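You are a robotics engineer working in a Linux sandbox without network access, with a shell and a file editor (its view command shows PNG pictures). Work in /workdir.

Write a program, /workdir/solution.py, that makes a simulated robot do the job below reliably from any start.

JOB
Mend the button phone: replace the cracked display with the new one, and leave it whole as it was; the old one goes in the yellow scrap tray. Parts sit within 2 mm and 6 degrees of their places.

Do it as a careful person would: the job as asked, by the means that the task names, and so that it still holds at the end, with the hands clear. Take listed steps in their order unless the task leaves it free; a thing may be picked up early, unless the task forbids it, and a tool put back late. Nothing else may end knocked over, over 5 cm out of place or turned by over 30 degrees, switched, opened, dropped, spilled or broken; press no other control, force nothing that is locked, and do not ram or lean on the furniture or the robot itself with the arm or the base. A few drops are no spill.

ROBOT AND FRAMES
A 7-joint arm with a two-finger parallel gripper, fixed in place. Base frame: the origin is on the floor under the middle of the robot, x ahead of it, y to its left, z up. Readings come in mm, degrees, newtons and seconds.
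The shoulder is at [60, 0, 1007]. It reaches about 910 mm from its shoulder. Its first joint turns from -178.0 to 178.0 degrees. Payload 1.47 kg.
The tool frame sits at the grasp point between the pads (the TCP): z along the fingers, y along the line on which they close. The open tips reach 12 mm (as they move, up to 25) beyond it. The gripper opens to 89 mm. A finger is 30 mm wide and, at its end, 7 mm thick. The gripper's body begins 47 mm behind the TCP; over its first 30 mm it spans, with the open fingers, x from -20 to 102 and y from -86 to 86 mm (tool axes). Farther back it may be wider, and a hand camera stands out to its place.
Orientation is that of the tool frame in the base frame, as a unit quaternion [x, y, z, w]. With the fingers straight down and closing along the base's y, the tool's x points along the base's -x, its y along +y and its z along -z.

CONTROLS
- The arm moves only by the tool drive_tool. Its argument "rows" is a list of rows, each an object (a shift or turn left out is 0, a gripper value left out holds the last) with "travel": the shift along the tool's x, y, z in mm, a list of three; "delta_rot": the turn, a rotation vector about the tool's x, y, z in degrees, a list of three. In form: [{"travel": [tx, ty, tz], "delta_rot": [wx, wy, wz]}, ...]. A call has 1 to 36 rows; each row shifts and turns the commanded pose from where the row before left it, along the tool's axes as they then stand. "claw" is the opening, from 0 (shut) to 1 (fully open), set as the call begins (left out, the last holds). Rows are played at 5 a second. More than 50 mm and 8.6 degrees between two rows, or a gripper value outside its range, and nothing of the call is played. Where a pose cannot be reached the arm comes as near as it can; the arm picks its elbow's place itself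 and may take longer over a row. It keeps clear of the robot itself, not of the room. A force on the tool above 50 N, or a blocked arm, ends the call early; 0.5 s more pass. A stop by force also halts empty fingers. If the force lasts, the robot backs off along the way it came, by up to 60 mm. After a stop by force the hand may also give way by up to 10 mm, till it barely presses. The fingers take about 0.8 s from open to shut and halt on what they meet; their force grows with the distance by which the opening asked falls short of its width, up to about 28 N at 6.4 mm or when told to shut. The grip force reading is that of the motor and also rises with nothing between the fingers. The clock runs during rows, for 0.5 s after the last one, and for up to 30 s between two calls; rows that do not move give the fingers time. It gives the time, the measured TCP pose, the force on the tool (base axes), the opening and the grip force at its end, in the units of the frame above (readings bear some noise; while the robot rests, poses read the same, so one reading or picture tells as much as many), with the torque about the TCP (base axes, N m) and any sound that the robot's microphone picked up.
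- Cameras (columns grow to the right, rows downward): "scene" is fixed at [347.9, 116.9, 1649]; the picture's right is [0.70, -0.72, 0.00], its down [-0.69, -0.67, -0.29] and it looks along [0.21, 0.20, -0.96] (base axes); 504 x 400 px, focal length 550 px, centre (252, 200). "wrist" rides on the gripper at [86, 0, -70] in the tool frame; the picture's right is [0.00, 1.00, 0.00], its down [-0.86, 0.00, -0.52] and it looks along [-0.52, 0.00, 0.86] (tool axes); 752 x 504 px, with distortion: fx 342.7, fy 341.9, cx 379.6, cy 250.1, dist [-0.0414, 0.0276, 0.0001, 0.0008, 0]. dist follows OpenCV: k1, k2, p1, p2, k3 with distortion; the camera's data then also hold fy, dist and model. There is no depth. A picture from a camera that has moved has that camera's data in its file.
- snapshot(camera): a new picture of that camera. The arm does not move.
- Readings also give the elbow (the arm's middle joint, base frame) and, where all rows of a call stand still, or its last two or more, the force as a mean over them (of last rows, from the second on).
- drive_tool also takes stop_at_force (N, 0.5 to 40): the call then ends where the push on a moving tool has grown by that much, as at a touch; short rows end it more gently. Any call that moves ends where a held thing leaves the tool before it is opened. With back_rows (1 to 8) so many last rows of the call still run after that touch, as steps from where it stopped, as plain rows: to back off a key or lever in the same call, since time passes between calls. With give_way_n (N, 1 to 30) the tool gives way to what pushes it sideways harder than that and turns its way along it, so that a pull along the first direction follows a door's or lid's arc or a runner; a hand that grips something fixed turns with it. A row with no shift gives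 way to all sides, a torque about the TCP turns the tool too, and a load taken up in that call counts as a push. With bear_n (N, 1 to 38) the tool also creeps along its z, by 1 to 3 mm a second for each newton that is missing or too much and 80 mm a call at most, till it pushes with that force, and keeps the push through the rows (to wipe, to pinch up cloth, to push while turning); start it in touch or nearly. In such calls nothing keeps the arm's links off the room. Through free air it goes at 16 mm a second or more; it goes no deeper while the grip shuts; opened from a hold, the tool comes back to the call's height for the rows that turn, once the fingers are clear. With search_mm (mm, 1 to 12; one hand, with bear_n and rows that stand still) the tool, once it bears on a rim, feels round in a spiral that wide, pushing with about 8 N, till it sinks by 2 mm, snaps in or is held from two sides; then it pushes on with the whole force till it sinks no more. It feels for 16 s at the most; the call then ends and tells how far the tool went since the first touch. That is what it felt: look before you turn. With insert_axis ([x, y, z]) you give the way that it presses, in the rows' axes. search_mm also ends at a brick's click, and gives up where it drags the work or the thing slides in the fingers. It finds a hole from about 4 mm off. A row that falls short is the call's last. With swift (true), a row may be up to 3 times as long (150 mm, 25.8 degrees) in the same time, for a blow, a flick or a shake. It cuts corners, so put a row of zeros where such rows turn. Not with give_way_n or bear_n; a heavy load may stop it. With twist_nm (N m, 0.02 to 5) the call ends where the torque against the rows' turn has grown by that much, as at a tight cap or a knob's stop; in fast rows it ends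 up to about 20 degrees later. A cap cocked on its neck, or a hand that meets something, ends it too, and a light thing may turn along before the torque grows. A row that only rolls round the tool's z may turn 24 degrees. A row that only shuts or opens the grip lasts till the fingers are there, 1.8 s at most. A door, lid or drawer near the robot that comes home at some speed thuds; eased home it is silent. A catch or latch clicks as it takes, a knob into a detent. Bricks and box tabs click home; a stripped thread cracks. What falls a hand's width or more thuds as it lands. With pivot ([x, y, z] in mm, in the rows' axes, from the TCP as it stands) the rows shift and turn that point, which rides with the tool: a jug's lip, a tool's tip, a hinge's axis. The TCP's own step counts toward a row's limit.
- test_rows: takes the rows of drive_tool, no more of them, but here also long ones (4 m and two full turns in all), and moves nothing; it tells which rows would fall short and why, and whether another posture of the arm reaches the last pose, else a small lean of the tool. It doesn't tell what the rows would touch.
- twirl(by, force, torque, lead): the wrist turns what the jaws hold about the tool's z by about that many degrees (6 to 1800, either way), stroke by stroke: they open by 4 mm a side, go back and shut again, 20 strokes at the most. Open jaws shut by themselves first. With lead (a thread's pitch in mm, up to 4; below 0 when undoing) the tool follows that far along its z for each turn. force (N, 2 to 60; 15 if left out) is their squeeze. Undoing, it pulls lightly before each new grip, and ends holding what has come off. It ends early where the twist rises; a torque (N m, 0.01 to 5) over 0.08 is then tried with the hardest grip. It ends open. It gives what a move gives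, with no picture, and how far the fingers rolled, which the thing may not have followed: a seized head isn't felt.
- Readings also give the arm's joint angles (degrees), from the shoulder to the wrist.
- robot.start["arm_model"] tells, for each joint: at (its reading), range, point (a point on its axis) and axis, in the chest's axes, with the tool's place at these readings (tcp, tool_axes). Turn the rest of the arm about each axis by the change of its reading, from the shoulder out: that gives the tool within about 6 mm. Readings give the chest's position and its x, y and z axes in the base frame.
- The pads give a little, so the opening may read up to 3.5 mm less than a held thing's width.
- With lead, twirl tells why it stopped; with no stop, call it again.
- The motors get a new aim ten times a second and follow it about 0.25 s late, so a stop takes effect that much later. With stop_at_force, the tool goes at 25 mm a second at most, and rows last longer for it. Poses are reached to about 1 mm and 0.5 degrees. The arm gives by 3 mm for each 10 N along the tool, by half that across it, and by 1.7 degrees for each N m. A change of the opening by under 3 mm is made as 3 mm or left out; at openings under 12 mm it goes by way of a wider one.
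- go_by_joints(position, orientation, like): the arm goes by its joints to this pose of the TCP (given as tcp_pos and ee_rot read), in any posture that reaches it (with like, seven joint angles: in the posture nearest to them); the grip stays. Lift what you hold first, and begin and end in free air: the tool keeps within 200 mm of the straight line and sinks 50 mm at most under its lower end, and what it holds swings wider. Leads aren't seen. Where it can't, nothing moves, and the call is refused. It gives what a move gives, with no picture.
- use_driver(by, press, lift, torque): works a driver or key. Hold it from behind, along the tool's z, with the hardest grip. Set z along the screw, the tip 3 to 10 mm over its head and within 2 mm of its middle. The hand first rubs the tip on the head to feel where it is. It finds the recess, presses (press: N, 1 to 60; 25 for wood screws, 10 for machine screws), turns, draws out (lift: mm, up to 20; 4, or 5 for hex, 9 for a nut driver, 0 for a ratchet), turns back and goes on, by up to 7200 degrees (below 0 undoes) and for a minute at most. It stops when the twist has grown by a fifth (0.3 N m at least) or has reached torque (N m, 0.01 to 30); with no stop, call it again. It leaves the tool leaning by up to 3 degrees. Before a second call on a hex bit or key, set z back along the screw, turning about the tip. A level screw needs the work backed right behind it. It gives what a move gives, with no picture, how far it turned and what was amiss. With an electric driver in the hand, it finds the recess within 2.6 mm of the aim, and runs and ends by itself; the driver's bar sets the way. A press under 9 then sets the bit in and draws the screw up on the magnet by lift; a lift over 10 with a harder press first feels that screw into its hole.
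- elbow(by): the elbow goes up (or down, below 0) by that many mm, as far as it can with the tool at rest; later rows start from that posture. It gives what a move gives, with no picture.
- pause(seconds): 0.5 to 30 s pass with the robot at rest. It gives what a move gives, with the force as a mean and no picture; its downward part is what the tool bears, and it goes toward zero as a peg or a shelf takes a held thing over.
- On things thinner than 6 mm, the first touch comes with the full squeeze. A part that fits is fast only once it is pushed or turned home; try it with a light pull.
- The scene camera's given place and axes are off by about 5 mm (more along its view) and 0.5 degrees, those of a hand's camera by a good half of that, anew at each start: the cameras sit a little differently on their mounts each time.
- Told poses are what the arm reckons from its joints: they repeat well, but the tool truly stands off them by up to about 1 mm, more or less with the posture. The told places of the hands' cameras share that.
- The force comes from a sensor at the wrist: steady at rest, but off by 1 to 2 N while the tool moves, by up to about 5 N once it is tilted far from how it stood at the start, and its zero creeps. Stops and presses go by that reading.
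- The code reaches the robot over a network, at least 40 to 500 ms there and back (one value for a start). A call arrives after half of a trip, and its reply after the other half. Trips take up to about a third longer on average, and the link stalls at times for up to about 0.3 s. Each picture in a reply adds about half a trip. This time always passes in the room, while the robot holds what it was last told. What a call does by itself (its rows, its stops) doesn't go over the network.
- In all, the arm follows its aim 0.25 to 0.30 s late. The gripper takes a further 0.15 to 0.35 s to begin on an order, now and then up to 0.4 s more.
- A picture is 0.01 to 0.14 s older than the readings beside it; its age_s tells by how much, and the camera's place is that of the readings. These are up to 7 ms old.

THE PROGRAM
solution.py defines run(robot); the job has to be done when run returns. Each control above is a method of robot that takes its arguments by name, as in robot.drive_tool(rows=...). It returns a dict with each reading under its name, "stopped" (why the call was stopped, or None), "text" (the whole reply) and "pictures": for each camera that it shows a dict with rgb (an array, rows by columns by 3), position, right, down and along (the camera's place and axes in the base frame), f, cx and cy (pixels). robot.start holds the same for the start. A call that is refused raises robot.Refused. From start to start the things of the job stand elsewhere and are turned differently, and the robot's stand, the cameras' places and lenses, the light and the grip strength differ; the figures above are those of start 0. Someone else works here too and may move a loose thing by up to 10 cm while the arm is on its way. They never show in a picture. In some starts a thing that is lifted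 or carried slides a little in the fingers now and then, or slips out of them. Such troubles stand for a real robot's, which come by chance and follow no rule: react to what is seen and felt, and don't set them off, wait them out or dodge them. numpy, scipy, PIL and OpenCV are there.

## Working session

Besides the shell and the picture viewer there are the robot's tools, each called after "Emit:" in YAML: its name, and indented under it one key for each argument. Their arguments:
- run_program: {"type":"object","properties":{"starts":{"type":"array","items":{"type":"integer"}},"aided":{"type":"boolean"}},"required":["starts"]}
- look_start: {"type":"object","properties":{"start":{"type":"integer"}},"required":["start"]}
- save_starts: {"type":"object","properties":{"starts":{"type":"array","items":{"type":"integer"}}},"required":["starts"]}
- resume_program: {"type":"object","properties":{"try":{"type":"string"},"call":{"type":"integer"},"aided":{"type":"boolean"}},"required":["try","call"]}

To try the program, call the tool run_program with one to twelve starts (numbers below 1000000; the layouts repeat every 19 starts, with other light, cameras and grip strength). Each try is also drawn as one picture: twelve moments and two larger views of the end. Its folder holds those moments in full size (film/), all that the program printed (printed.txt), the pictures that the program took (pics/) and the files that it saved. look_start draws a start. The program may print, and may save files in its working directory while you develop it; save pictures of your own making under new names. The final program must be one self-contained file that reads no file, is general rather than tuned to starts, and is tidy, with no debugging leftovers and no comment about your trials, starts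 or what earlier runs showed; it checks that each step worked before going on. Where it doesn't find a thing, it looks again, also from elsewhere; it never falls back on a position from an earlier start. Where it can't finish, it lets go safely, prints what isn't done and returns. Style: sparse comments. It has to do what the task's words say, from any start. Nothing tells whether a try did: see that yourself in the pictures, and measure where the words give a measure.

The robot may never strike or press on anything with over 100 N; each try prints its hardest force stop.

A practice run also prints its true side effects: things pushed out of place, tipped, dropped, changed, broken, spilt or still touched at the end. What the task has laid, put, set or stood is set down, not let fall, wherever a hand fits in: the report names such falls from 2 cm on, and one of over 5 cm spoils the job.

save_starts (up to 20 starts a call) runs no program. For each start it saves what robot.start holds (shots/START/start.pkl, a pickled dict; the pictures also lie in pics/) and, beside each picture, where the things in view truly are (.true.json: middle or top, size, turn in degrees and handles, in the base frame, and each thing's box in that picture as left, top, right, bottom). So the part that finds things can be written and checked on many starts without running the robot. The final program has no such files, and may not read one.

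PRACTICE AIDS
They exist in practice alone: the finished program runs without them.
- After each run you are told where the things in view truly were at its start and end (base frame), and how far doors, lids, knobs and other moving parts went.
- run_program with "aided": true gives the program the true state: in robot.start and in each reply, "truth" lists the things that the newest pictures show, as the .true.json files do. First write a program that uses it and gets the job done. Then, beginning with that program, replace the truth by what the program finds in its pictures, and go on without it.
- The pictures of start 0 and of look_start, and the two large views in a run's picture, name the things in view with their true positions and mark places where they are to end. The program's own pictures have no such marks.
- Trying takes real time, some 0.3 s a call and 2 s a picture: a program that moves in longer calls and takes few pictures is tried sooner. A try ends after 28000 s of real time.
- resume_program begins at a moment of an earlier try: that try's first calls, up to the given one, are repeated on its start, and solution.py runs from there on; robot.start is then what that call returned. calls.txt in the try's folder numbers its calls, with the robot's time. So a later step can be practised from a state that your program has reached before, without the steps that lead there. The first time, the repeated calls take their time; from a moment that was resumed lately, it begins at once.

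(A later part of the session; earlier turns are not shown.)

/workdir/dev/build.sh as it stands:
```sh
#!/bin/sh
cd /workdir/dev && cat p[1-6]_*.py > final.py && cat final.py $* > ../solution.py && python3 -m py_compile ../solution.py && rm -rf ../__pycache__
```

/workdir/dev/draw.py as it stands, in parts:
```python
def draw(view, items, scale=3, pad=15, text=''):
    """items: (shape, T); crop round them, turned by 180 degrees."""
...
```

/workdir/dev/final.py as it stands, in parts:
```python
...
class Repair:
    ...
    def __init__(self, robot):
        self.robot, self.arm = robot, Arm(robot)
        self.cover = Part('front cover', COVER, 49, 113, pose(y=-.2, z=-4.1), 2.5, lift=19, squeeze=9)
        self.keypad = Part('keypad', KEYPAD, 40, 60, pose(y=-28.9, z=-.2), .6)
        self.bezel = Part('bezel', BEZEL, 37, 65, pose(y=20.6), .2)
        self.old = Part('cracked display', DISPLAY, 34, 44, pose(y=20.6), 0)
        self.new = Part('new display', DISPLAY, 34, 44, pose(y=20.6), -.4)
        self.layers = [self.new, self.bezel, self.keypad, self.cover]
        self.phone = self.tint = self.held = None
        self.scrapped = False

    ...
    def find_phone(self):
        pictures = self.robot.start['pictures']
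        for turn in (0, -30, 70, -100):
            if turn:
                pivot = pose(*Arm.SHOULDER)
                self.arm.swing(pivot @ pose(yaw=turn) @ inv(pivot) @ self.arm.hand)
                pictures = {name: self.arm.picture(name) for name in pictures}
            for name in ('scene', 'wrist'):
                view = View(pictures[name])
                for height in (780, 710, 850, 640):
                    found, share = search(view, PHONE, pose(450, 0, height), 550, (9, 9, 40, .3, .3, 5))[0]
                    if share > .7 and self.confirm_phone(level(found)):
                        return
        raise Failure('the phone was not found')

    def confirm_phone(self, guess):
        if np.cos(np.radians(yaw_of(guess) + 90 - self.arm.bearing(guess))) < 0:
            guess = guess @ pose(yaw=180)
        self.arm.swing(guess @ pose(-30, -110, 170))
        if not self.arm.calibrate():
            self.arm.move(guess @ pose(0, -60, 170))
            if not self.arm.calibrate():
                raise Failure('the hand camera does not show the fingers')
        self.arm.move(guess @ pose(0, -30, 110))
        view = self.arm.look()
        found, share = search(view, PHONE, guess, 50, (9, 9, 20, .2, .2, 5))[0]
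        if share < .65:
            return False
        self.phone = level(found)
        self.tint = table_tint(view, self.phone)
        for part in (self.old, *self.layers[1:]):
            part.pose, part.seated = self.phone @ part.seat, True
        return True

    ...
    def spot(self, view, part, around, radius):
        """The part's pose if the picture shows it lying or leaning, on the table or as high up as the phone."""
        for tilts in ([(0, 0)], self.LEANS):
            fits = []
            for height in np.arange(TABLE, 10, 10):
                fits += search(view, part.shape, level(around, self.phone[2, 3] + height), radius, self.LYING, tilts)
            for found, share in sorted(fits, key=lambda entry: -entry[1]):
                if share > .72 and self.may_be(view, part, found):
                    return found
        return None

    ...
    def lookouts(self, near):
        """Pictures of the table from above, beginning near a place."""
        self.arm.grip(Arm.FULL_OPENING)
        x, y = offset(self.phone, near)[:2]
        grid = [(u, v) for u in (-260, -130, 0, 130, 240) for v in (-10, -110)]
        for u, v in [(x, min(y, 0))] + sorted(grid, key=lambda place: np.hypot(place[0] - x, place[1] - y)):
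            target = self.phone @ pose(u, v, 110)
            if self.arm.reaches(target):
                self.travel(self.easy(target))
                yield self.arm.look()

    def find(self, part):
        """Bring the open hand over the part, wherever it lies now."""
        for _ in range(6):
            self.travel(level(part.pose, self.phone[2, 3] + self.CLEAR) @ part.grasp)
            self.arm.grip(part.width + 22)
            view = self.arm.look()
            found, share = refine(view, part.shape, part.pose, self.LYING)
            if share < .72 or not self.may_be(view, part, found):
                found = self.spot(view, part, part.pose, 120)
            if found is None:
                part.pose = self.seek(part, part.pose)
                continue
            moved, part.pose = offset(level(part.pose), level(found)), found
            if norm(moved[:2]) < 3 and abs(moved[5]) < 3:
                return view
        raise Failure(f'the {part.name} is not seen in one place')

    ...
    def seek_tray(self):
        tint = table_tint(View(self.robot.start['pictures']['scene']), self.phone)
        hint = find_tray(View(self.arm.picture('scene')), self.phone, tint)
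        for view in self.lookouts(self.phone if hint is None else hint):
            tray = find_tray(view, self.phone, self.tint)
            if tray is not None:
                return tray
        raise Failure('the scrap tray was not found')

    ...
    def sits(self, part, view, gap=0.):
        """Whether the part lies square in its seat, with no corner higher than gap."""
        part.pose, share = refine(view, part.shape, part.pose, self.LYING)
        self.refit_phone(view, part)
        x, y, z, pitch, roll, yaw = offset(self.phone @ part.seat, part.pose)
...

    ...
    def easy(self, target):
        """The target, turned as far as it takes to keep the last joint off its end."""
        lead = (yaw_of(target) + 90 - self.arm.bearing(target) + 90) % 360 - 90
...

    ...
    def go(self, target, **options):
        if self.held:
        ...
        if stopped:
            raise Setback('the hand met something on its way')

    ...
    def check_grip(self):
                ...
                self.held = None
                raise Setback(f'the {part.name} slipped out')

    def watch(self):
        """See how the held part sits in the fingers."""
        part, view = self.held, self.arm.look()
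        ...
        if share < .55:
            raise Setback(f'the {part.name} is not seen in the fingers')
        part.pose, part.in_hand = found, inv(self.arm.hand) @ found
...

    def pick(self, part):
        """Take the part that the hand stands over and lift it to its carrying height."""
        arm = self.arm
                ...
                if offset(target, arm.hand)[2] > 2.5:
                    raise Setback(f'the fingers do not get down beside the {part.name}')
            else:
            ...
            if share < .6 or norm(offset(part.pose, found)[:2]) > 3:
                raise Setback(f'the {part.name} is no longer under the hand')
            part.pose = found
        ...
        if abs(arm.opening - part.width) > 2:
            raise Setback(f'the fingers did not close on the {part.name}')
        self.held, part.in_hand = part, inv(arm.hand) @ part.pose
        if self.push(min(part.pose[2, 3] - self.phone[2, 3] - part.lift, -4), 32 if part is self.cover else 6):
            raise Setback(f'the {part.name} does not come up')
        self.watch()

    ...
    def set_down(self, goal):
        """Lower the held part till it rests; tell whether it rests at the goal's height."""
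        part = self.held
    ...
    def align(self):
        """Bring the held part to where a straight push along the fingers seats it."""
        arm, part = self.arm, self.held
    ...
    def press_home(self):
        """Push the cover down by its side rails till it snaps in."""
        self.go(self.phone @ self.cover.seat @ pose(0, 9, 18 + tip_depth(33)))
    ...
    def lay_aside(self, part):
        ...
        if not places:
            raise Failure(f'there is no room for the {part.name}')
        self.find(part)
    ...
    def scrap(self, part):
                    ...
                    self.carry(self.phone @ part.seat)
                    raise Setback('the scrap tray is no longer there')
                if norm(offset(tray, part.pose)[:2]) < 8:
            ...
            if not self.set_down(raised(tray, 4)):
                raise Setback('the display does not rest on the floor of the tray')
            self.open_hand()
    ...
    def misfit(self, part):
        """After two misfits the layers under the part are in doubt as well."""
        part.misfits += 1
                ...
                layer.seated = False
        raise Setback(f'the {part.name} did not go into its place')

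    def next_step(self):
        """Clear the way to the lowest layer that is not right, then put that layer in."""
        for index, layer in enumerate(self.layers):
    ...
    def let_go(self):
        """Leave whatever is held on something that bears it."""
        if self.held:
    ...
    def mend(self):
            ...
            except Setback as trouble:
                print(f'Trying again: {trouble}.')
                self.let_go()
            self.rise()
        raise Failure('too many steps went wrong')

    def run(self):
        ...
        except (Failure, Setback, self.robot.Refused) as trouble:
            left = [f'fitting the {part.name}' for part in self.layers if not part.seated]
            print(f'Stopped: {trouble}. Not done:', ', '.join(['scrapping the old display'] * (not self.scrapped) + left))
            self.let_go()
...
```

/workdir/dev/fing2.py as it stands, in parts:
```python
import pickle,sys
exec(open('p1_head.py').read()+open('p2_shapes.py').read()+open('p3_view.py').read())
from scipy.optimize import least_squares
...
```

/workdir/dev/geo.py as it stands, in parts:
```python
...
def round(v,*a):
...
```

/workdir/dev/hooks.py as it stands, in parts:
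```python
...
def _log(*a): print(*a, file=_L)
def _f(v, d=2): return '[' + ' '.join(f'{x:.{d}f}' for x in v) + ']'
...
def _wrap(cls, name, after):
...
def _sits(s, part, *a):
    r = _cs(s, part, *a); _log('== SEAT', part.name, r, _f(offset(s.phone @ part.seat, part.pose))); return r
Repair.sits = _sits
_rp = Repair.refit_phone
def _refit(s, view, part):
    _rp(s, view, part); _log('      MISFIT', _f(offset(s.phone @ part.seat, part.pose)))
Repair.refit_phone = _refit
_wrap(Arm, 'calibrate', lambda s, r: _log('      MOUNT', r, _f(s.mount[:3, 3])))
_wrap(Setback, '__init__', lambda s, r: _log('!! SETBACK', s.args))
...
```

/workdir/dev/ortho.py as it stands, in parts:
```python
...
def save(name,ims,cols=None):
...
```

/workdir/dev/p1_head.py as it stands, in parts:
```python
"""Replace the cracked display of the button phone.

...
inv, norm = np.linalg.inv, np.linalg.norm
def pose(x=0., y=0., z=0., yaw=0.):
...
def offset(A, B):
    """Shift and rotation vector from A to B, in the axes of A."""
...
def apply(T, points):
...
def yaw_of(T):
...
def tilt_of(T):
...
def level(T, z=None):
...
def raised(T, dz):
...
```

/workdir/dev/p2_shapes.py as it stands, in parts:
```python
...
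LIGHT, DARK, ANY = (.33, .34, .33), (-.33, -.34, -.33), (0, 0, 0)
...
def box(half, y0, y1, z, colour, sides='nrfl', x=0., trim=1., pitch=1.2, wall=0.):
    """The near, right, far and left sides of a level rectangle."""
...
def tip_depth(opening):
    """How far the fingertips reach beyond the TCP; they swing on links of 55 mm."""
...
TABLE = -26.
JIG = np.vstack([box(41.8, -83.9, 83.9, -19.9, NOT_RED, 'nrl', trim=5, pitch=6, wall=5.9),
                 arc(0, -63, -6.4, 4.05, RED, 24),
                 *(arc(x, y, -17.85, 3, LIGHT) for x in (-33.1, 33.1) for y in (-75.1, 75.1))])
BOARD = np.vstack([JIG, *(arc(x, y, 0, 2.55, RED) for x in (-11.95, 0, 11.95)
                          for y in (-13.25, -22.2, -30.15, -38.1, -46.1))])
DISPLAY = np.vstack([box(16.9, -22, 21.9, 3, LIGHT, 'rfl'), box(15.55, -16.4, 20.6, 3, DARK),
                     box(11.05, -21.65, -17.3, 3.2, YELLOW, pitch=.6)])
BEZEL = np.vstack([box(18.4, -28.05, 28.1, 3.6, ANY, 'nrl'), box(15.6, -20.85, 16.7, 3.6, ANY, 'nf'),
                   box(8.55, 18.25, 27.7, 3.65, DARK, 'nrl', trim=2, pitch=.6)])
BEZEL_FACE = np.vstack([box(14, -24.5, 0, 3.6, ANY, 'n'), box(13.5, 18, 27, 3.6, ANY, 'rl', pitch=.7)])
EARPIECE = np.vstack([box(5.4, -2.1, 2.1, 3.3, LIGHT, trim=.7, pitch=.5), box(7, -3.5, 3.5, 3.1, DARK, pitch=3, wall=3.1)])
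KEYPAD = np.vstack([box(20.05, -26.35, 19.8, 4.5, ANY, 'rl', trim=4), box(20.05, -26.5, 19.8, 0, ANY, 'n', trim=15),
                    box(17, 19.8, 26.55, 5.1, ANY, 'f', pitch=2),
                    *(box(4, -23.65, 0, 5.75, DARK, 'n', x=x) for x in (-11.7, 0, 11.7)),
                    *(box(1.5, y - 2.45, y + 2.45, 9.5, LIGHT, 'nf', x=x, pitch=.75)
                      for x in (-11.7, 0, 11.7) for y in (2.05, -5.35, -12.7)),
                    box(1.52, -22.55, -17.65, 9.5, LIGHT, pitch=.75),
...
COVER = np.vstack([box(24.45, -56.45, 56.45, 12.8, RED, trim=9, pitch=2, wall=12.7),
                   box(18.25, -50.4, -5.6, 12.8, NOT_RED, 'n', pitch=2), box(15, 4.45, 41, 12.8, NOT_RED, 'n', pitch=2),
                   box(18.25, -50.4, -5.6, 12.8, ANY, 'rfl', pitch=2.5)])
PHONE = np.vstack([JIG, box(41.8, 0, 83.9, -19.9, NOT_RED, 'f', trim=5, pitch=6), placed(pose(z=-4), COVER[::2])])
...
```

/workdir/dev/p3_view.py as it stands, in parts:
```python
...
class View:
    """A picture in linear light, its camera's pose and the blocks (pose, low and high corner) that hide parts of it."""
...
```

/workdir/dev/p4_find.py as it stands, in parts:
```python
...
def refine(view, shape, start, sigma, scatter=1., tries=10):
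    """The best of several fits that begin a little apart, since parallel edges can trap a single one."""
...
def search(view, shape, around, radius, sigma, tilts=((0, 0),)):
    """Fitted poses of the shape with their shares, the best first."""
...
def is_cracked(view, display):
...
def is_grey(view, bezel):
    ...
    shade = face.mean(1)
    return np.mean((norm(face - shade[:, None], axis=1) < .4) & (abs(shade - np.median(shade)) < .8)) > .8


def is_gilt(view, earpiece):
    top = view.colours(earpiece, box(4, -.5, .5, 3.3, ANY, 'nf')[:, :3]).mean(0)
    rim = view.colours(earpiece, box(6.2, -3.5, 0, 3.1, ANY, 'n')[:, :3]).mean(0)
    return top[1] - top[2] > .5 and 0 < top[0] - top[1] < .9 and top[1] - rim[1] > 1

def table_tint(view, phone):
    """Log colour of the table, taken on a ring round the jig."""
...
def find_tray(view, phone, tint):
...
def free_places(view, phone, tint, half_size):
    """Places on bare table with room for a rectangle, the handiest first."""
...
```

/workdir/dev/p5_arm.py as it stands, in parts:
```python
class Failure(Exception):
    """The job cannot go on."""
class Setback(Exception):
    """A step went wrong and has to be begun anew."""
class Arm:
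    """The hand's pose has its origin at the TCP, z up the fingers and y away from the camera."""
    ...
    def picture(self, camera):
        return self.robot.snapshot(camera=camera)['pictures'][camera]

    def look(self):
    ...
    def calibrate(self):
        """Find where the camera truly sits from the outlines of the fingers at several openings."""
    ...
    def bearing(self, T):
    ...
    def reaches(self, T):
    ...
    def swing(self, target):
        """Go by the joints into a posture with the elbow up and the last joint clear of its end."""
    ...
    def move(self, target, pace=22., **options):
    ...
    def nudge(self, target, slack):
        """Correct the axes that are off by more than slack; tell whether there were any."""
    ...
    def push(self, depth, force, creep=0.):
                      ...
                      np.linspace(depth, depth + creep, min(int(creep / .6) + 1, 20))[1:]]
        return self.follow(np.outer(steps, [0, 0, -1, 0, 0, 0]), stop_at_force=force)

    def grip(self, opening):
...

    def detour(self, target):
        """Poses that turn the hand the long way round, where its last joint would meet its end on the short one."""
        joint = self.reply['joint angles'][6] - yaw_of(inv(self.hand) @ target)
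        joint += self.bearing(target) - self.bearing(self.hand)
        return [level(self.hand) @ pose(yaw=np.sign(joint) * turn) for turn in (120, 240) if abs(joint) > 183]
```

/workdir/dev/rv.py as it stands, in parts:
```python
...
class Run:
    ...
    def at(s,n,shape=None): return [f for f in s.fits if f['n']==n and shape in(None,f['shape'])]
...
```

```bash
cd /workdir/dev && python3 - <<'E'
s=open('p2_shapes.py').read()
s=s.replace("EARPIECE = np.vstack([box(5.4, -2.1, 2.1, 3.3, LIGHT, trim=.7, pitch=.5), box(7, -3.5, 3.5, 3.1, DARK, pitch=3, wall=3.1)])","EARPIECE = np.vstack([box(5.4, -2.15, 2.15, 3.3, LIGHT, trim=.7, pitch=.5),\n                      box(7, -3.5, 3.5, 3.1, DARK, pitch=3, wall=3.1)])")
open('p2_shapes.py','w').write(s)
s=open('p4_find.py').read()
s=s.replace("axis=1) < .4) & (abs(shade - np.median(shade)) < .8)) > .8","axis=1) < .6) & (abs(shade - np.median(shade)) < 1)) > .8")
s=s.replace("top[1] - top[2] > .5 and 0 < top[0] - top[1] < .9 and top[1] - rim[1] > 1","top[1] - top[2] > .7 and .1 < top[0] - top[1] < 1 and top[1] - rim[1] > .8")
open('p4_find.py','w').write(s)
s=open('p5_arm.py').read()
s=s[:s.index('    def detour')]+'''    def detour(self, target):
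        """Headings that take the hand the long way round, where its last joint would meet its end on the short one."""
        turn = yaw_of(inv(self.hand) @ target)
        joint = self.reply['joint angles'][6] - turn + self.bearing(target) - self.bearing(self.hand)
        return [yaw_of(self.hand) + (turn + 360 * np.sign(joint)) * k / 3 for k in (1, 2, 3) if abs(joint) > 183]
'''
open('p5_arm.py','w').write(s)
E
cat > p6_job.py <<'E'


class Part:
    def __init__(self, name, shape, size, seat, tips, lift=11., squeeze=3.8):
        self.name, self.shape, (self.width, self.length) = name, shape, size
        self.seat = pose(0, *seat)                                  # y and z of its place in what bears it
        self.grasp = raised(pose(0, *tips), tip_depth(self.width))  # y and z of the fingertips on it
        self.lift = lift                                            # how high over the board it is carried
        self.squeeze = squeeze                                      # how far the grip is told to close into it
        self.pose = self.in_hand = self.span = None
        self.seated, self.misfits, self.misses = False, 0, 0

    def sag(self, T):
        """How far its lowest corner lies under its middle."""
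        return (abs(T[2, 0]) * self.width + abs(T[2, 1]) * self.length) / 2

    @property
    def leans(self):
        return self.pose is not None and self.shape is not EARPIECE and tilt_of(self.pose) > 7


class Repair:
    LYING, HELD, FIXED = (5, 5, 5, 4, 4, 5), (.5, 3, 3, 2, 1.5, .5), (1, 1, .4, .05, .05, .2)
    LEANS = [(size * np.cos(a), size * np.sin(a)) for size in (16, 34, 54) for a in np.arange(8) * np.pi / 4]
    CLEAR = 27.  # height over the board at which the empty fingers pass everything

    def __init__(self, robot):
        self.robot, self.arm = robot, Arm(robot)
        self.cover = Part('front cover', COVER, (49, 113), (-.2, -4.1), (0, 2.5), lift=19, squeeze=9)
        self.keypad = Part('keypad', KEYPAD, (40, 53), (-25.7, -.2), (-3.2, .6))
        self.earpiece = Part('earpiece', EARPIECE, (14, 7), (23.1, 3.75), (0, 1.1), lift=8)
        self.bezel = Part('bezel', BEZEL, (37, 56), (24.9, 0), (1.7, .2), lift=8)
        self.old = Part('cracked display', DISPLAY, (34, 44), (20.6, 0), (0, 0))
        self.new = Part('new display', DISPLAY, (34, 44), (20.6, 0), (0, -.4))
        self.layers = [self.new, self.bezel, self.earpiece, self.keypad, self.cover]
        self.phone = self.tint = self.held = None
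        self.scrapped = False

    # Finding things

    def find_phone(self):
        pictures = self.robot.start['pictures']
        for turn in (0, -30, 70, -100):
            if turn:
                pivot = pose(*Arm.SHOULDER)
                self.arm.swing(pivot @ pose(yaw=turn) @ inv(pivot) @ self.arm.hand)
                pictures = {name: self.arm.picture(name) for name in pictures}
            for name in ('scene', 'wrist'):
                view = View(pictures[name])
                for height in (780, 710, 850, 640):
                    found, share = search(view, PHONE, pose(450, 0, height), 550, (9, 9, 40, .3, .3, 5))[0]
                    if share > .7 and self.confirm_phone(level(found)):
                        return
        raise Failure('the phone was not found')

    def confirm_phone(self, guess):
        if np.cos(np.radians(yaw_of(guess) + 90 - self.arm.bearing(guess))) < 0:
            guess = guess @ pose(yaw=180)
        self.arm.swing(guess @ pose(-30, -110, 170))
        if not self.arm.calibrate():
            self.arm.move(guess @ pose(0, -60, 170))
            if not self.arm.calibrate():
                raise Failure('the hand camera does not show the fingers')
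        self.arm.move(guess @ pose(0, -30, 110))
        view = self.arm.look()
        found, share = search(view, PHONE, guess, 50, (9, 9, 20, .2, .2, 5))[0]
        if share < .65:
            return False
        self.phone = level(found)
        self.tint = table_tint(view, self.phone)
        for part in (self.old, *self.layers[1:]):
            part.pose, part.seated = self.seat_of(part), True
        return True

    def seat_of(self, part):
        return (self.bezel.pose if part is self.earpiece else self.phone) @ part.seat

    def find_seat(self, view, part):
        """The part's seat as this picture shows it."""
        half = np.array([part.width, part.length]) / 2
        view.blocks.append((part.pose, (*-half, 0), (*half, 3)))
        if part is self.earpiece:
            self.bezel.pose, share = refine(view, BEZEL, level(self.bezel.pose), self.FIXED, tries=4)
        else:
            landmarks = JIG if part in (self.cover, self.keypad) else BOARD
            self.phone, share = refine(view, landmarks, level(self.phone), self.FIXED, tries=4)
        view.blocks.pop()
        if share < .35:
            raise Setback(f'the place of the {part.name} is not seen')
        return self.seat_of(part)

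    def spot(self, view, part, around, radius):
        """The part's pose if the picture shows it lying or leaning, on the table or as high up as the phone."""
        fits = []
        for tilts, needed in (([(0, 0)], .85), (self.LEANS, .72)):
            for height in np.arange(TABLE, 10, 10):
                fits += search(view, part.shape, level(around, self.phone[2, 3] + height), radius, self.LYING, tilts)
            for found, share in sorted(fits, key=lambda entry: -entry[1]):
                if share > needed and self.may_be(view, part, found):
                    return found
        return None

    def may_be(self, view, part, found):
        if not TABLE - 6 < found[2, 3] - self.phone[2, 3] < 13:
            return False
        if part.shape is DISPLAY:
            return is_cracked(view, found) == (part is self.old)
        if part is self.earpiece:
            return is_gilt(view, found)
        return part is not self.bezel or is_grey(view, found)

    def lookouts(self, near):
        """Pictures of the table from above, beginning near a place."""
        self.arm.grip(Arm.FULL_OPENING)
        x, y = offset(self.phone, near)[:2]
        grid = [(u, v) for u in (-260, -130, 0, 130, 240) for v in (-10, -110)]
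        for u, v in [(x, min(y, 0))] + sorted(grid, key=lambda place: np.hypot(place[0] - x, place[1] - y)):
            target = self.phone @ pose(u, v, 110)
            if self.arm.reaches(target):
                self.travel(self.easy(target))
                yield self.arm.look()

    def find(self, part):
        """Bring the open hand over the part, wherever it lies now; a leaning part need only be seen."""
        for _ in range(6):
            above = level(part.pose, self.phone[2, 3] + self.CLEAR) @ part.grasp
            self.travel(self.facing_bench(above @ pose(*above[:3, :2].T @ part.pose[:3, 2] * 30))
                        if part.leans else above)
            self.arm.grip(Arm.FULL_OPENING if part.leans else max(part.width, 34) + 22)
            view = self.arm.look()
            found, share = refine(view, part.shape, part.pose, self.LYING)
            if share < .8 or not self.may_be(view, part, found):
                found = self.spot(view, part, part.pose, 120)
            if found is None:
                found, view = self.seek(part, part.pose)
            part.pose, away = found, offset(self.arm.hand, level(found, self.phone[2, 3] + self.CLEAR) @ part.grasp)
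            if part.leans or norm(away[:3]) < 4 and abs(away[5]) < 3:
                return view
        raise Failure(f'the {part.name} is not seen in one place')

    def seek(self, part, near):
        for view in self.lookouts(near):
            found = self.spot(view, part, self.arm.hand, 150)
            if found is not None:
                return found, view
        raise Failure(f'the {part.name} was not found face up')

    def seek_tray(self):
        tint = table_tint(View(self.robot.start['pictures']['scene']), self.phone)
        hint = find_tray(View(self.arm.picture('scene')), self.phone, tint)
        for view in self.lookouts(self.phone if hint is None else hint):
            tray = find_tray(view, self.phone, self.tint)
            if tray is not None:
                return tray
        raise Failure('the scrap tray was not found')

    def seek_room(self, part):
        # The earpiece lies loose in the bezel, so the bezel goes no farther than to the keypad's place.
        if part is self.bezel and not part.leans:
            return [self.phone @ pose(y=-32.7)]
        self.arm.grip(Arm.FULL_OPENING)
        for x, margin in product((-50, 60), (20, 14)):
            self.travel(self.phone @ pose(x, -115, 190))
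            half_size = part.width / 2 + margin, max(part.length / 2, 15) + 2
            if part.leans and part is not self.cover:
                half_size = part.length / 2 + margin, part.length / 2 + margin
            places = list(filter(self.arm.reaches, free_places(self.arm.look(), self.phone, self.tint, half_size)))
            if places:
                return places
        raise Failure(f'there is no room for the {part.name}')

    # Checks

    def on_phone(self, part):
        x, y, z = offset(self.phone, part.pose)[:3]
        return z > TABLE + 10 and max(abs(x) - 25, abs(y) - 57) < part.length / 2

    def in_the_way(self, part):
        if part is self.earpiece and part.seated:
            return False
        if part is self.bezel and apply(inv(self.phone) @ part.pose, BEZEL[:, :3])[:, 1].max() < -3.3:
            return False
        return self.on_phone(part)

    def sits(self, part, view, gap=0.):
        """Whether the part lies square in its seat, with no corner higher than gap."""
        if part is self.earpiece:
            return self.pocket_filled(view)
        part.pose, share = refine(view, part.shape, part.pose, self.LYING)
        misfit = inv(self.find_seat(view, part)) @ part.pose
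        x, y, z = misfit[:3, 3]
        square = abs(x) < .9 and abs(y) < 1.3 and abs(yaw_of(misfit)) < 2
        return share > .6 and square and z + part.sag(misfit) < gap + .95

    def pocket_filled(self, view, play=1.):
        bezel, share = refine(view, BEZEL, self.bezel.pose, self.FIXED, tries=4)
        seat = bezel @ self.earpiece.seat if share > .7 else self.seat_of(self.earpiece)
        found, share = refine(view, EARPIECE, seat, (1, 1, .02, 8, 8, 5), tries=4)
        misfit = inv(seat) @ found
        square = norm(misfit[:2, 3]) < play and tilt_of(misfit) < 5 * play and abs(yaw_of(misfit)) < 5 * play
        return share > .6 and square and is_gilt(view, found)

    def check_earpiece(self, view, play=1.):
        """See whether the earpiece has stayed in the bezel."""
        if self.earpiece.seated:
            self.earpiece.pose, self.earpiece.seated = self.seat_of(self.earpiece), self.pocket_filled(view, play)

    def in_tray(self, tray):
        x, y, z = offset(tray, self.old.pose)[:3]
        return abs(x) < 42 and abs(y) < 52 and z + self.old.sag(self.old.pose) < 20

    def check_grip(self):
        part = self.held
        if part:
            part.pose = self.arm.hand @ part.in_hand
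            if self.arm.opening < part.span - 2.5:
                self.held = None
                raise Setback(f'the {part.name} slipped out')

    def watch(self):
        """See how the held part sits in the fingers."""
        part, view = self.held, self.arm.look()
        sigma = (.5, 2, .1, 4, 1.5, 1) if part is self.earpiece else self.HELD
        found, share = refine(view, part.shape, part.pose, sigma)
        if share < .7:
            found, share = refine(view, part.shape, part.pose, (.5, 6, 4, 9, 3, 1), 5, 60)
        if share < .55:
            raise Setback(f'the {part.name} is not seen in the fingers')
        part.pose, part.in_hand = found, inv(self.arm.hand) @ found
        return view

    # Moving things

    def easy(self, target):
        """The target, turned as far as it takes to keep the last joint off its end."""
        lead = (yaw_of(target) + 90 - self.arm.bearing(target) + 90) % 360 - 90
        return target @ pose(yaw=max(0, 4 - lead))

    def facing_bench(self, target):
        return self.easy(pose(*target[:3, 3], yaw_of(self.phone)))

    def travel(self, target):
        """Go up first and down last, so that the hand passes over everything; make long turns in the open."""
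        arm = self.arm
        rise = target[2, 3] - arm.hand[2, 3]
        if rise > 1.5:
            self.go(raised(arm.hand, rise))
        for yaw in arm.detour(target):
            self.go(pose(*apply(self.phone, (-20, -90, 0))[:2], arm.hand[2, 3], yaw))
        if rise < -3:
            self.go(raised(target, -rise))
        self.go(target)

    def go(self, target):
        wary = self.held or abs(yaw_of(inv(self.phone) @ target)) > 60
        stopped = self.arm.move(target, **{'stop_at_force': 5} if wary else {})
        self.check_grip()
        if stopped:
            raise Setback('the hand met something on its way')

    def push(self, depth, force, creep=0.):
        touched = self.arm.push(depth, force, creep)
        self.check_grip()
        return touched

    def close_on(self, part, span):
        part.seated = False
        self.arm.grip(span - part.squeeze)
        if abs(self.arm.opening - span) > 2:
            part.misses += 1
            raise Setback(f'the fingers did not close on the {part.name}')
        self.held, part.in_hand, part.span = part, inv(self.arm.hand) @ part.pose, span

    def lift(self, part):
        depth = part.pose[2, 3] - part.sag(part.pose) - self.phone[2, 3] - part.lift
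        if self.push(min(depth, -4), 32 if part is self.cover else 6):
            raise Setback(f'the {part.name} does not come up')

    def feel_floor(self, part):
        """A picture tells the height of a small part poorly, so touch what it lies on."""
        arm = self.arm
        ray = part.pose[:3, 3] - (arm.hand @ arm.mount)[:3, 3]
        if arm.push(0, 2.5, creep=12):
            error = arm.hand[2, 3] - tip_depth(arm.opening) - part.pose[2, 3]
            part.pose = pose(*ray * error / ray[2]) @ part.pose

    def pick(self, part):
        """Take the part that the hand stands over and lift it to its carrying height."""
        arm, small = self.arm, part is self.earpiece
        if part.leans:
            raise Setback(f'the {part.name} does not lie flat')
        arm.grip(part.width + 10)
        for height, slack in ((6, (.3, 1, 9, .7, .7, .5)), (part.misses % 2, (9, 9, .45, 9, 9, 9))):
            if small and height < 6:
                self.feel_floor(part)
            upright = small or tilt_of(part.pose) < 1.5
            target = (level(part.pose) if upright else part.pose) @ part.grasp @ pose(z=height)
            if arm.move(target, pace=3.5 if height == 6 else 1.2, stop_at_force=4):
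                if offset(target, arm.hand)[2] > 2.5:
                    raise Setback(f'the fingers do not get down beside the {part.name}')
            else:
                for _ in range(2):
                    arm.nudge(target, slack)
            sigma = (2, 2, .1, 4, 4, 5) if small and height < 6 else self.LYING
            found, share = refine(arm.look(), part.shape, part.pose, sigma)
            if share < .6 or norm(offset(part.pose, found)[:2]) > 3:
                raise Setback(f'the {part.name} is no longer under the hand')
            part.pose = found
        self.close_on(part, part.width)
        self.lift(part)
        self.watch()

    def pick_leaning(self, part):
        """Take a leaning part by the two sides that are most nearly level, between the corners of the fingers."""
        axes, normal = part.pose[:3, :2].T, part.pose[:3, 2]
        lengthwise = abs(axes[1, 2]) < abs(axes[0, 2]) and part is not self.cover
        across, span = (axes[1], part.length) if lengthwise else (axes[0], part.width)
        across = across * np.sign(across @ self.phone[:3, :3] @ (.2, 1, 0))
        ahead = np.cross((0, 0, 1), across) / norm(across[:2])
        corner = pose(*part.pose[:3, 3] + 3 * normal)
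        corner[:3, :3] = np.c_[across, ahead, np.cross(across, ahead)]
        target = corner @ pose(0, np.clip(80 * normal @ ahead, -10, 10), tip_depth(span) - 5)
        self.arm.grip(span + 12)
        self.travel(target @ pose(z=self.phone[2, 3] + self.CLEAR + 5 - corner[2, 3]))
        self.arm.move(target, pace=2, stop_at_force=3)
        self.close_on(part, span)
        self.go(pose(*6 * normal) @ self.arm.hand)
        self.lift(part)

    def carry(self, goal):
        part, stops = self.held, [goal]
        if part is self.cover:
            # Leave and meet the phone lengthwise, so that the long cover cannot tip over its side.
            stops.insert(0, self.phone @ pose(y=min(offset(self.phone, T)[1] for T in (part.pose, goal))))
        height = self.phone[2, 3] + part.lift + part.sag(part.in_hand)
        for stop in stops:
            self.travel(level(stop, height) @ inv(level(part.in_hand)))

    def set_down(self, goal):
        """Lower the held part till it rests; tell whether it rests at the goal's height."""
        part = self.held
        sag = 1.3 * part.sag(part.pose)
        touched = self.push(max(part.pose[2, 3] - sag - goal[2, 3] - 4, 0), 2.5, creep=9 + sag)
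        return touched and part.pose[2, 3] - sag < goal[2, 3] + 2.5

    def open_hand(self):
        part, self.held = self.held, None
        self.arm.grip(self.arm.opening + 10)
        if part and part.leans:
            part.pose = raised(level(part.pose), -part.sag(part.pose))

    def rise(self):
        height = self.phone[2, 3] + self.CLEAR + 24 - self.arm.hand[2, 3]
        if height > 1:
            self.arm.move(raised(self.arm.hand, height))

    def align(self):
        """Bring the held part to where a straight push along the fingers seats it."""
        arm, part = self.arm, self.held
        for slack in np.linspace(.26, .5, 7):
            view = self.watch()
            seat = self.find_seat(view, part)
            landing = pose(*arm.hand[:3, 2] * (seat[2, 3] - part.pose[2, 3])) @ part.pose
            turn_slack = slack * max(1, 44 / max(part.width, part.length))
            if not arm.nudge(level(seat) @ inv(level(landing)) @ arm.hand, np.repeat((slack, turn_slack), 3)):
                break
            self.check_grip()
        return view

    def press_home(self):
        """Push the cover down by its side rails till it snaps in."""
        self.go(self.seat_of(self.cover) @ pose(0, 9, 18 + tip_depth(33)))
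        self.arm.grip(33)
        for force in (25, 33):
            self.arm.push(2, force, creep=force)
            if 'snap' in self.arm.reply['text']:
                break
        self.rise()

    # The steps

    def lay_aside(self, part):
        places = self.seek_room(part)
        view = self.find(part)
        if part is self.earpiece:
            part.seated = self.pocket_filled(view)
        if part.leans:
            self.pick_leaning(part)
        elif self.in_the_way(part):
            self.pick(part)
        else:
            return
        for _ in range(4):
            place = places[0]
            self.carry(place)
            if not part.leans:
                self.watch()
            if self.set_down(place):
                self.open_hand()
                if part is self.bezel:
                    self.check_earpiece(self.find(part))
                return
            places = [other for other in places if norm(other[:2, 3] - place[:2, 3]) > 50] or places
        raise Setback(f'the {part.name} does not come to rest')

    def scrap(self, part):
        tray = self.seek_tray()
        self.find(part)
        if not self.in_tray(tray):
            self.pick(part)
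            for _ in range(4):
                self.carry(self.facing_bench(tray))
                tray = find_tray(self.watch(), self.phone, self.tint)
                if tray is None:
                    self.carry(self.seat_of(part))
                    raise Setback('the scrap tray is no longer there')
                if norm(offset(tray, part.pose)[:2]) < 8:
                    break
            if not self.set_down(raised(tray, 4)):
                raise Setback('the display does not rest on the floor of the tray')
            self.open_hand()
            tray = find_tray(self.find(part), self.phone, self.tint)
        self.scrapped = tray is not None and self.in_tray(tray)

    def put_in(self, part):
        if part.pose is None:
            part.pose, _ = self.seek(part, self.phone @ pose(130))
        view = self.find(part)
        gap = 1.5 if part is self.cover else 0
        if not (self.on_phone(part) and self.sits(part, view, gap)):
            self.pick(part)
            self.carry(self.seat_of(part))
            view = self.align()
            if part is self.cover:
                self.check_earpiece(view, play=2.5)
                if not self.earpiece.seated:
                    raise Setback('the earpiece is no longer in its place')
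            self.set_down(self.seat_of(part))
            self.open_hand()
            view = self.arm.look()
            if not self.sits(part, view, gap):
                self.misfit(part)
        if part is self.bezel:
            self.check_earpiece(view)
        if part is self.cover:
            self.press_home()
            if not self.sits(part, self.find(part)):
                self.misfit(part)
        part.seated = True

    def misfit(self, part):
        """After two misfits the layers under the part are in doubt as well."""
        part.misfits += 1
        if part.misfits % 2 == 0 and part is not self.earpiece:
            below = [layer for layer in self.layers[:self.layers.index(part)] if layer is not self.earpiece]
            for layer in below[-part.misfits // 2:]:
                layer.seated = False
        raise Setback(f'the {part.name} did not go into its place')

    def next_step(self):
        """Clear the way to the lowest layer that is not right, then put that layer in."""
        for index, layer in enumerate(self.layers):
            if not layer.seated:
                step, part = (self.put_in, layer) if self.scrapped else (self.scrap, self.old)
                first = [part] * part.leans + [p for p in self.layers[index + 1:] if p.leans or self.in_the_way(p)]
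                return (self.lay_aside, first[-1]) if first else (step, part)
        return None, None

    def let_go(self):
        """Leave whatever is held on something that bears it."""
        if self.held:
            self.arm.push(0, 3, creep=60)
            self.held.pose = self.arm.hand @ self.held.in_hand
        self.open_hand()

    def mend(self):
        self.find_phone()
        step, part = self.next_step()
        for _ in range(36):
            if step is None:
                return self.travel(self.phone @ pose(0, -100, 170))
            try:
                step(part)
                step, part = self.next_step()
            except Setback as trouble:
                print(f'Trying again: {trouble}.')
                self.let_go()
                step = self.take_stock
            self.rise()
        raise Failure('too many steps went wrong')

    def take_stock(self, part):
        if part.pose is not None:
            view = self.find(part)
            if part is self.bezel:
                self.check_earpiece(view, play=2)

    def run(self):
        try:
            self.mend()
        except (Failure, Setback, self.robot.Refused) as trouble:
            left = ['scrapping the old display'] * (not self.scrapped)
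            left += [f'fitting the {part.name}' for part in self.layers if not part.seated]
            print(f'Stopped: {trouble}. Not done:', ', '.join(left) or 'moving the hand away')
            self.let_go()
            if self.phone is not None:
                self.rise()


def run(robot):
    Repair(robot).run()
E
python3 - <<'E'
s=open('/workdir/dev/hooks.py').read()
s=s.replace("_f(offset(s.phone @ part.seat, part.pose))); return r","_f(offset(s.seat_of(part), part.pose))); return r")
s=s.replace('''_rp = Repair.refit_phone
def _refit(s, view, part):
    _rp(s, view, part); _log('      MISFIT', _f(offset(s.phone @ part.seat, part.pose)))
Repair.refit_phone = _refit
''','''_rp = Repair.find_seat
def _refit(s, view, part):
    r = _rp(s, view, part); _log('      MISFIT', _f(offset(r, part.pose))); return r
Repair.find_seat = _refit
_wrap(Repair, 'pocket_filled', lambda s, r: _log('== POCKET', r))
''')
s=s.replace("'?')","'?')")
open('/workdir/dev/hooks.py','w').write(s)
E
sed -i 's/first = \[part\] \* part.leans +/first = [part] * bool(part.leans) +/' p6_job.py; ./build.sh hooks.py && echo ok
```

```text
ok
```

```bash
cd /workdir/dev && cat > t7.py <<'E'
from rv import *
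np.set_printoptions(suppress=True,linewidth=200)
ims=[]
for name in sys.argv[1:]:
    r=Run(name)
    for f in r.fits:
        if f['shape']=='JIG' and 'align' in f['who'] and r.at(f['n'],'COVER'):
            v=r.view(f);v.blocks=v.blocks[:4];B0=f['T']@pose(y=24.9);B,q=refine(v,BEZEL,B0,(1,1,.4,.05,.05,.2),tries=4)
            S=B0@pose(0,23.1,3.75);T,qe=refine(v,EARPIECE,S,(1,1,.02,8,8,5),tries=4)
            print(name[-2:],f['n'],'%.2f %.2f'%(q,qe),offset(S,T).round(2),is_gilt(v,T))
    ims.append(draw(v,[(EARPIECE,T)],4,40))
save('a',ims,3)
E
python3 t7.py 017_start3 017_start5 017_start4 016_start10 017_start6 016_start2
```

```text
t3 63 0.81 0.89 [-0.33 -0.31 -0.    1.81 -0.17  0.39] True
t3 64 0.83 0.87 [-0.35 -0.52 -0.   -2.22 -0.57 -0.12] True
t5 62 0.84 0.90 [-0.99 -0.09  0.   -1.53 -0.36 -0.46] True
t5 63 0.88 0.89 [-0.95 -0.08 -0.   -2.83 -0.3  -0.3 ] True
t5 64 0.88 0.89 [-1.03 -0.18 -0.   -2.44 -0.29 -0.13] True
t5 65 0.84 0.89 [-0.95 -0.13 -0.   -2.08 -0.03  0.14] True
t5 66 0.86 0.89 [-0.91 -0.01 -0.   -0.38 -0.74  0.16] True
t4 72 0.83 0.76 [ 0.97 -1.58 -0.   29.6   2.65  2.39] False
t4 73 0.82 0.73 [ 1.19 -1.88 -0.   25.94  2.12  1.48] False
t4 74 0.83 0.71 [ 1.2  -2.25 -0.   20.19  1.31  1.41] False
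10 70 0.82 0.90 [-0.46 -0.74 -0.   -0.51  0.03 -0.17] True
10 71 0.82 0.90 [-0.56 -0.6  -0.   -0.24 -0.02 -0.18] True
10 72 0.82 0.90 [-0.43 -0.6  -0.   -0.34 -1.43 -2.03] True
10 73 0.81 0.90 [-0.52 -0.53 -0.   -0.51  0.44  0.14] True
10 74 0.84 0.88 [-0.55 -0.82 -0.   -2.85 -0.62 -1.04] True
10 75 0.84 0.92 [-0.48 -0.49 -0.   -0.19 -0.11 -0.75] True
t6 61 0.82 0.88 [ 0.01  0.03  0.   -0.68 -0.19 -0.01] True
t6 62 0.88 0.90 [ 0.04  0.09 -0.   -0.09  0.16  0.25] True
t6 63 0.84 0.90 [-0.02  0.14 -0.   -0.5  -0.37 -0.19] True
t2 70 0.75 0.87 [-0.24 -0.78 -0.   -1.25 -0.34 -0.43] True
```

View /workdir/pics/a.png

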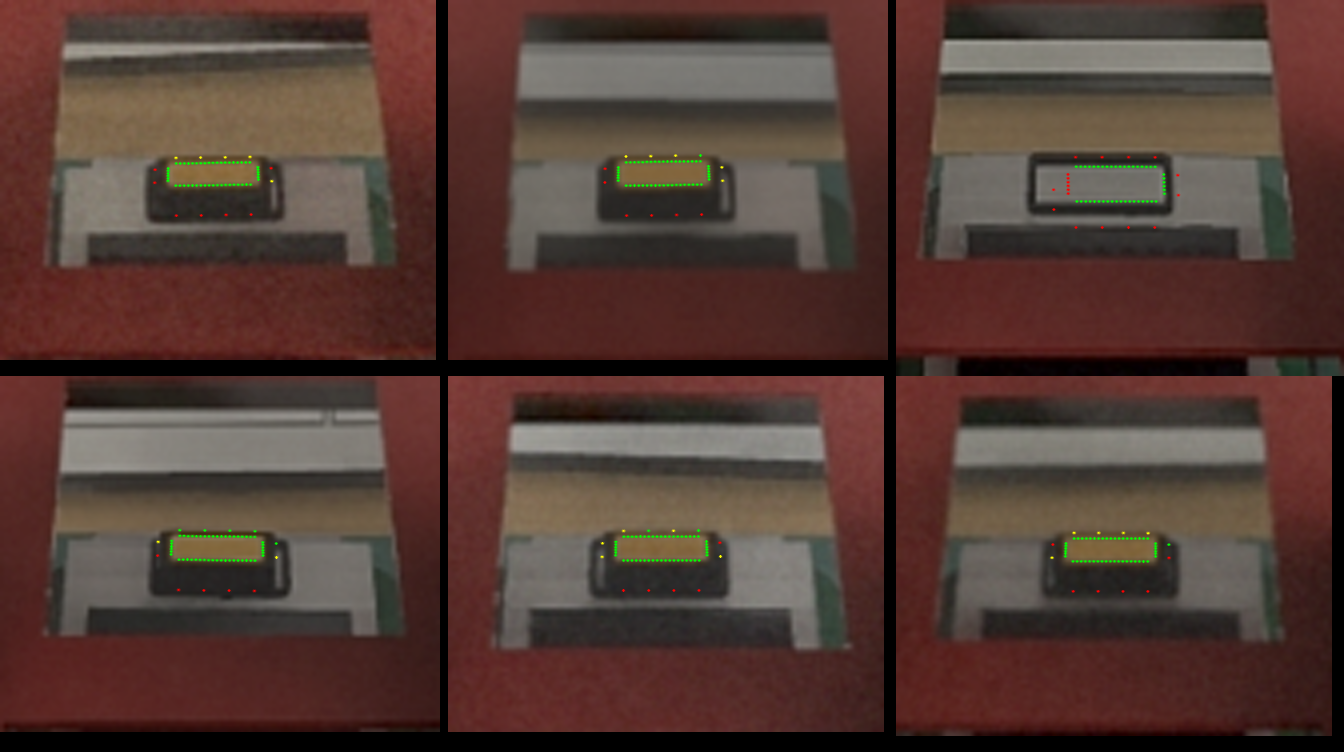

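Emit:
run_program:
  starts: [0,4,7,14]
  aided: true

```text
start 0: the program ran to its end; ended at 496 s after 253 calls; force stops 0; side effects: none; picture: runs/018_start0/film.png
truly, at the start (base frame, mm): new display middle [689.0, 223.0, 753.0], turned -58.0 degrees; display bezel middle [582.0, 327.0, 769.0], turned -45.0 degrees; keypad middle [546.0, 292.0, 771.0], turned -45.0 degrees; front cover middle [564.0, 310.0, 768.0], turned -45.0 degrees; cracked display middle [579.0, 324.0, 768.0], turned -45.0 degrees; yellow scrap tray top [451.0, 423.0, 744.0], turned -45.0 degrees; scrap tray middle [451.0, 423.0, 751.0], turned -45.0 degrees; display rest middle [663.0, 162.0, 745.0], turned -58.0 degrees
truly, at the end (base frame, mm): new display middle [579.0, 325.0, 768.0], turned -45.0 degrees; display bezel middle [582.0, 328.0, 768.0], turned -45.0 degrees; keypad middle [546.0, 292.0, 771.0], turned -45.0 degrees; front cover middle [564.0, 310.0, 768.0], turned -45.0 degrees; cracked display middle [451.0, 422.0, 746.0], turned -40.0 degrees; yellow scrap tray top [451.0, 423.0, 744.0], turned -45.0 degrees; scrap tray middle [451.0, 423.0, 751.0], turned -45.0 degrees; display rest middle [663.0, 162.0, 745.0], turned -58.0 degrees; button phone leaflet middle [678.0, 492.0, 873.0], turned -46.0 degrees; round cell middle [808.0, 68.0, 776.0], turned -45.0 degrees; torch lens middle [738.0, -19.0, 746.0], turned -45.0 degrees; round cell middle [834.0, 95.0, 776.0], turned -45.0 degrees; round cell middle [833.0, 42.0, 776.0], turned -45.0 degrees; round cell middle [860.0, 69.0, 776.0], turned -45.0 degrees
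Trying again: the cracked display slipped out.
Trying again: the new display slipped out.

start 4: the program ran to its end; ended at 415 s after 207 calls; force stops 0; side effects: none; picture: runs/018_start4/film.png
truly, at the start (base frame, mm): new display middle [594.0, 264.0, 753.0], turned -36.0 degrees; display bezel middle [511.0, 398.0, 769.0], turned -45.0 degrees; keypad middle [476.0, 362.0, 771.0], turned -45.0 degrees; front cover middle [494.0, 380.0, 768.0], turned -45.0 degrees; cracked display middle [508.0, 395.0, 768.0], turned -45.0 degrees; yellow scrap tray top [381.0, 493.0, 744.0], turned -45.0 degrees; scrap tray middle [381.0, 493.0, 751.0], turned -45.0 degrees
truly, at the end (base frame, mm): new display middle [508.0, 395.0, 768.0], turned -45.0 degrees; display bezel middle [512.0, 398.0, 769.0], turned -45.0 degrees; keypad middle [475.0, 362.0, 771.0], turned -45.0 degrees; front cover middle [494.0, 380.0, 768.0], turned -45.0 degrees; cracked display middle [383.0, 491.0, 746.0], turned -30.0 degrees; yellow scrap tray top [381.0, 493.0, 744.0], turned -45.0 degrees; scrap tray middle [381.0, 493.0, 751.0], turned -45.0 degrees; display rest middle [592.0, 197.0, 745.0], turned -36.0 degrees; button phone leaflet middle [640.0, 520.0, 873.0], turned -45.0 degrees; round cell middle [737.0, 138.0, 776.0], turned -45.0 degrees; torch lens middle [667.0, 51.0, 746.0], turned -45.0 degrees; round cell middle [764.0, 165.0, 776.0], turned -45.0 degrees; round cell middle [762.0, 113.0, 776.0], turned -45.0 degrees; round cell middle [789.0, 140.0, 776.0], turned -45.0 degrees

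start 7: the program ran to its end; ended at 440 s after 195 calls; force stops 0; side effects: none; picture: runs/018_start7/film.png
truly, at the start (base frame, mm): new display middle [605.0, 359.0, 753.0], turned -53.0 degrees; display bezel middle [511.0, 469.0, 769.0], turned -45.0 degrees; keypad middle [476.0, 433.0, 771.0], turned -45.0 degrees; front cover middle [494.0, 451.0, 768.0], turned -45.0 degrees; cracked display middle [509.0, 466.0, 768.0], turned -45.0 degrees; yellow scrap tray top [381.0, 564.0, 744.0], turned -45.0 degrees; display rest middle [584.0, 295.0, 745.0], turned -53.0 degrees; scrap tray middle [381.0, 564.0, 751.0], turned -45.0 degrees
truly, at the end (base frame, mm): new display middle [509.0, 466.0, 768.0], turned -45.0 degrees; display bezel middle [512.0, 469.0, 769.0], turned -45.0 degrees; keypad middle [475.0, 433.0, 771.0], turned -45.0 degrees; front cover middle [494.0, 451.0, 768.0], turned -45.0 degrees; cracked display middle [380.0, 564.0, 746.0], turned -26.0 degrees; yellow scrap tray top [381.0, 564.0, 744.0], turned -45.0 degrees; display rest middle [584.0, 295.0, 745.0], turned -53.0 degrees; scrap tray middle [381.0, 564.0, 751.0], turned -45.0 degrees; button phone leaflet middle [655.0, 587.0, 873.0], turned -44.0 degrees; round cell middle [737.0, 209.0, 776.0], turned -45.0 degrees; torch lens middle [667.0, 122.0, 746.0], turned -45.0 degrees; round cell middle [764.0, 236.0, 776.0], turned -45.0 degrees; round cell middle [762.0, 184.0, 776.0], turned -45.0 degrees; round cell middle [789.0, 211.0, 776.0], turned -45.0 degrees

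start 14: the program ran to its end; ended at 374 s after 208 calls; force stops 0; side effects: none; picture: runs/018_start14/film.png
truly, at the start (base frame, mm): new display middle [645.0, 302.0, 753.0], turned -59.0 degrees; display bezel middle [547.0, 433.0, 769.0], turned -45.0 degrees; keypad middle [511.0, 398.0, 771.0], turned -45.0 degrees; front cover middle [529.0, 416.0, 768.0], turned -45.0 degrees; cracked display middle [544.0, 431.0, 768.0], turned -45.0 degrees; yellow scrap tray top [435.0, 456.0, 744.0], turned 137.0 degrees
truly, at the end (base frame, mm): new display middle [544.0, 431.0, 768.0], turned -45.0 degrees; display bezel middle [547.0, 434.0, 769.0], turned -45.0 degrees; keypad middle [511.0, 398.0, 771.0], turned -45.0 degrees; front cover middle [529.0, 416.0, 768.0], turned -45.0 degrees; cracked display middle [437.0, 454.0, 746.0], turned -36.0 degrees; yellow scrap tray top [435.0, 456.0, 744.0], turned 137.0 degrees; scrap tray middle [435.0, 456.0, 751.0], turned 137.0 degrees; display rest middle [618.0, 241.0, 745.0], turned -59.0 degrees; button phone leaflet middle [692.0, 536.0, 873.0], turned -42.0 degrees; round cell middle [772.0, 174.0, 776.0], turned -45.0 degrees; torch lens middle [702.0, 87.0, 746.0], turned -45.0 degrees; round cell middle [799.0, 201.0, 776.0], turned -45.0 degrees; round cell middle [798.0, 148.0, 776.0], turned -45.0 degrees; round cell middle [825.0, 175.0, 776.0], turned -45.0 degrees
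```

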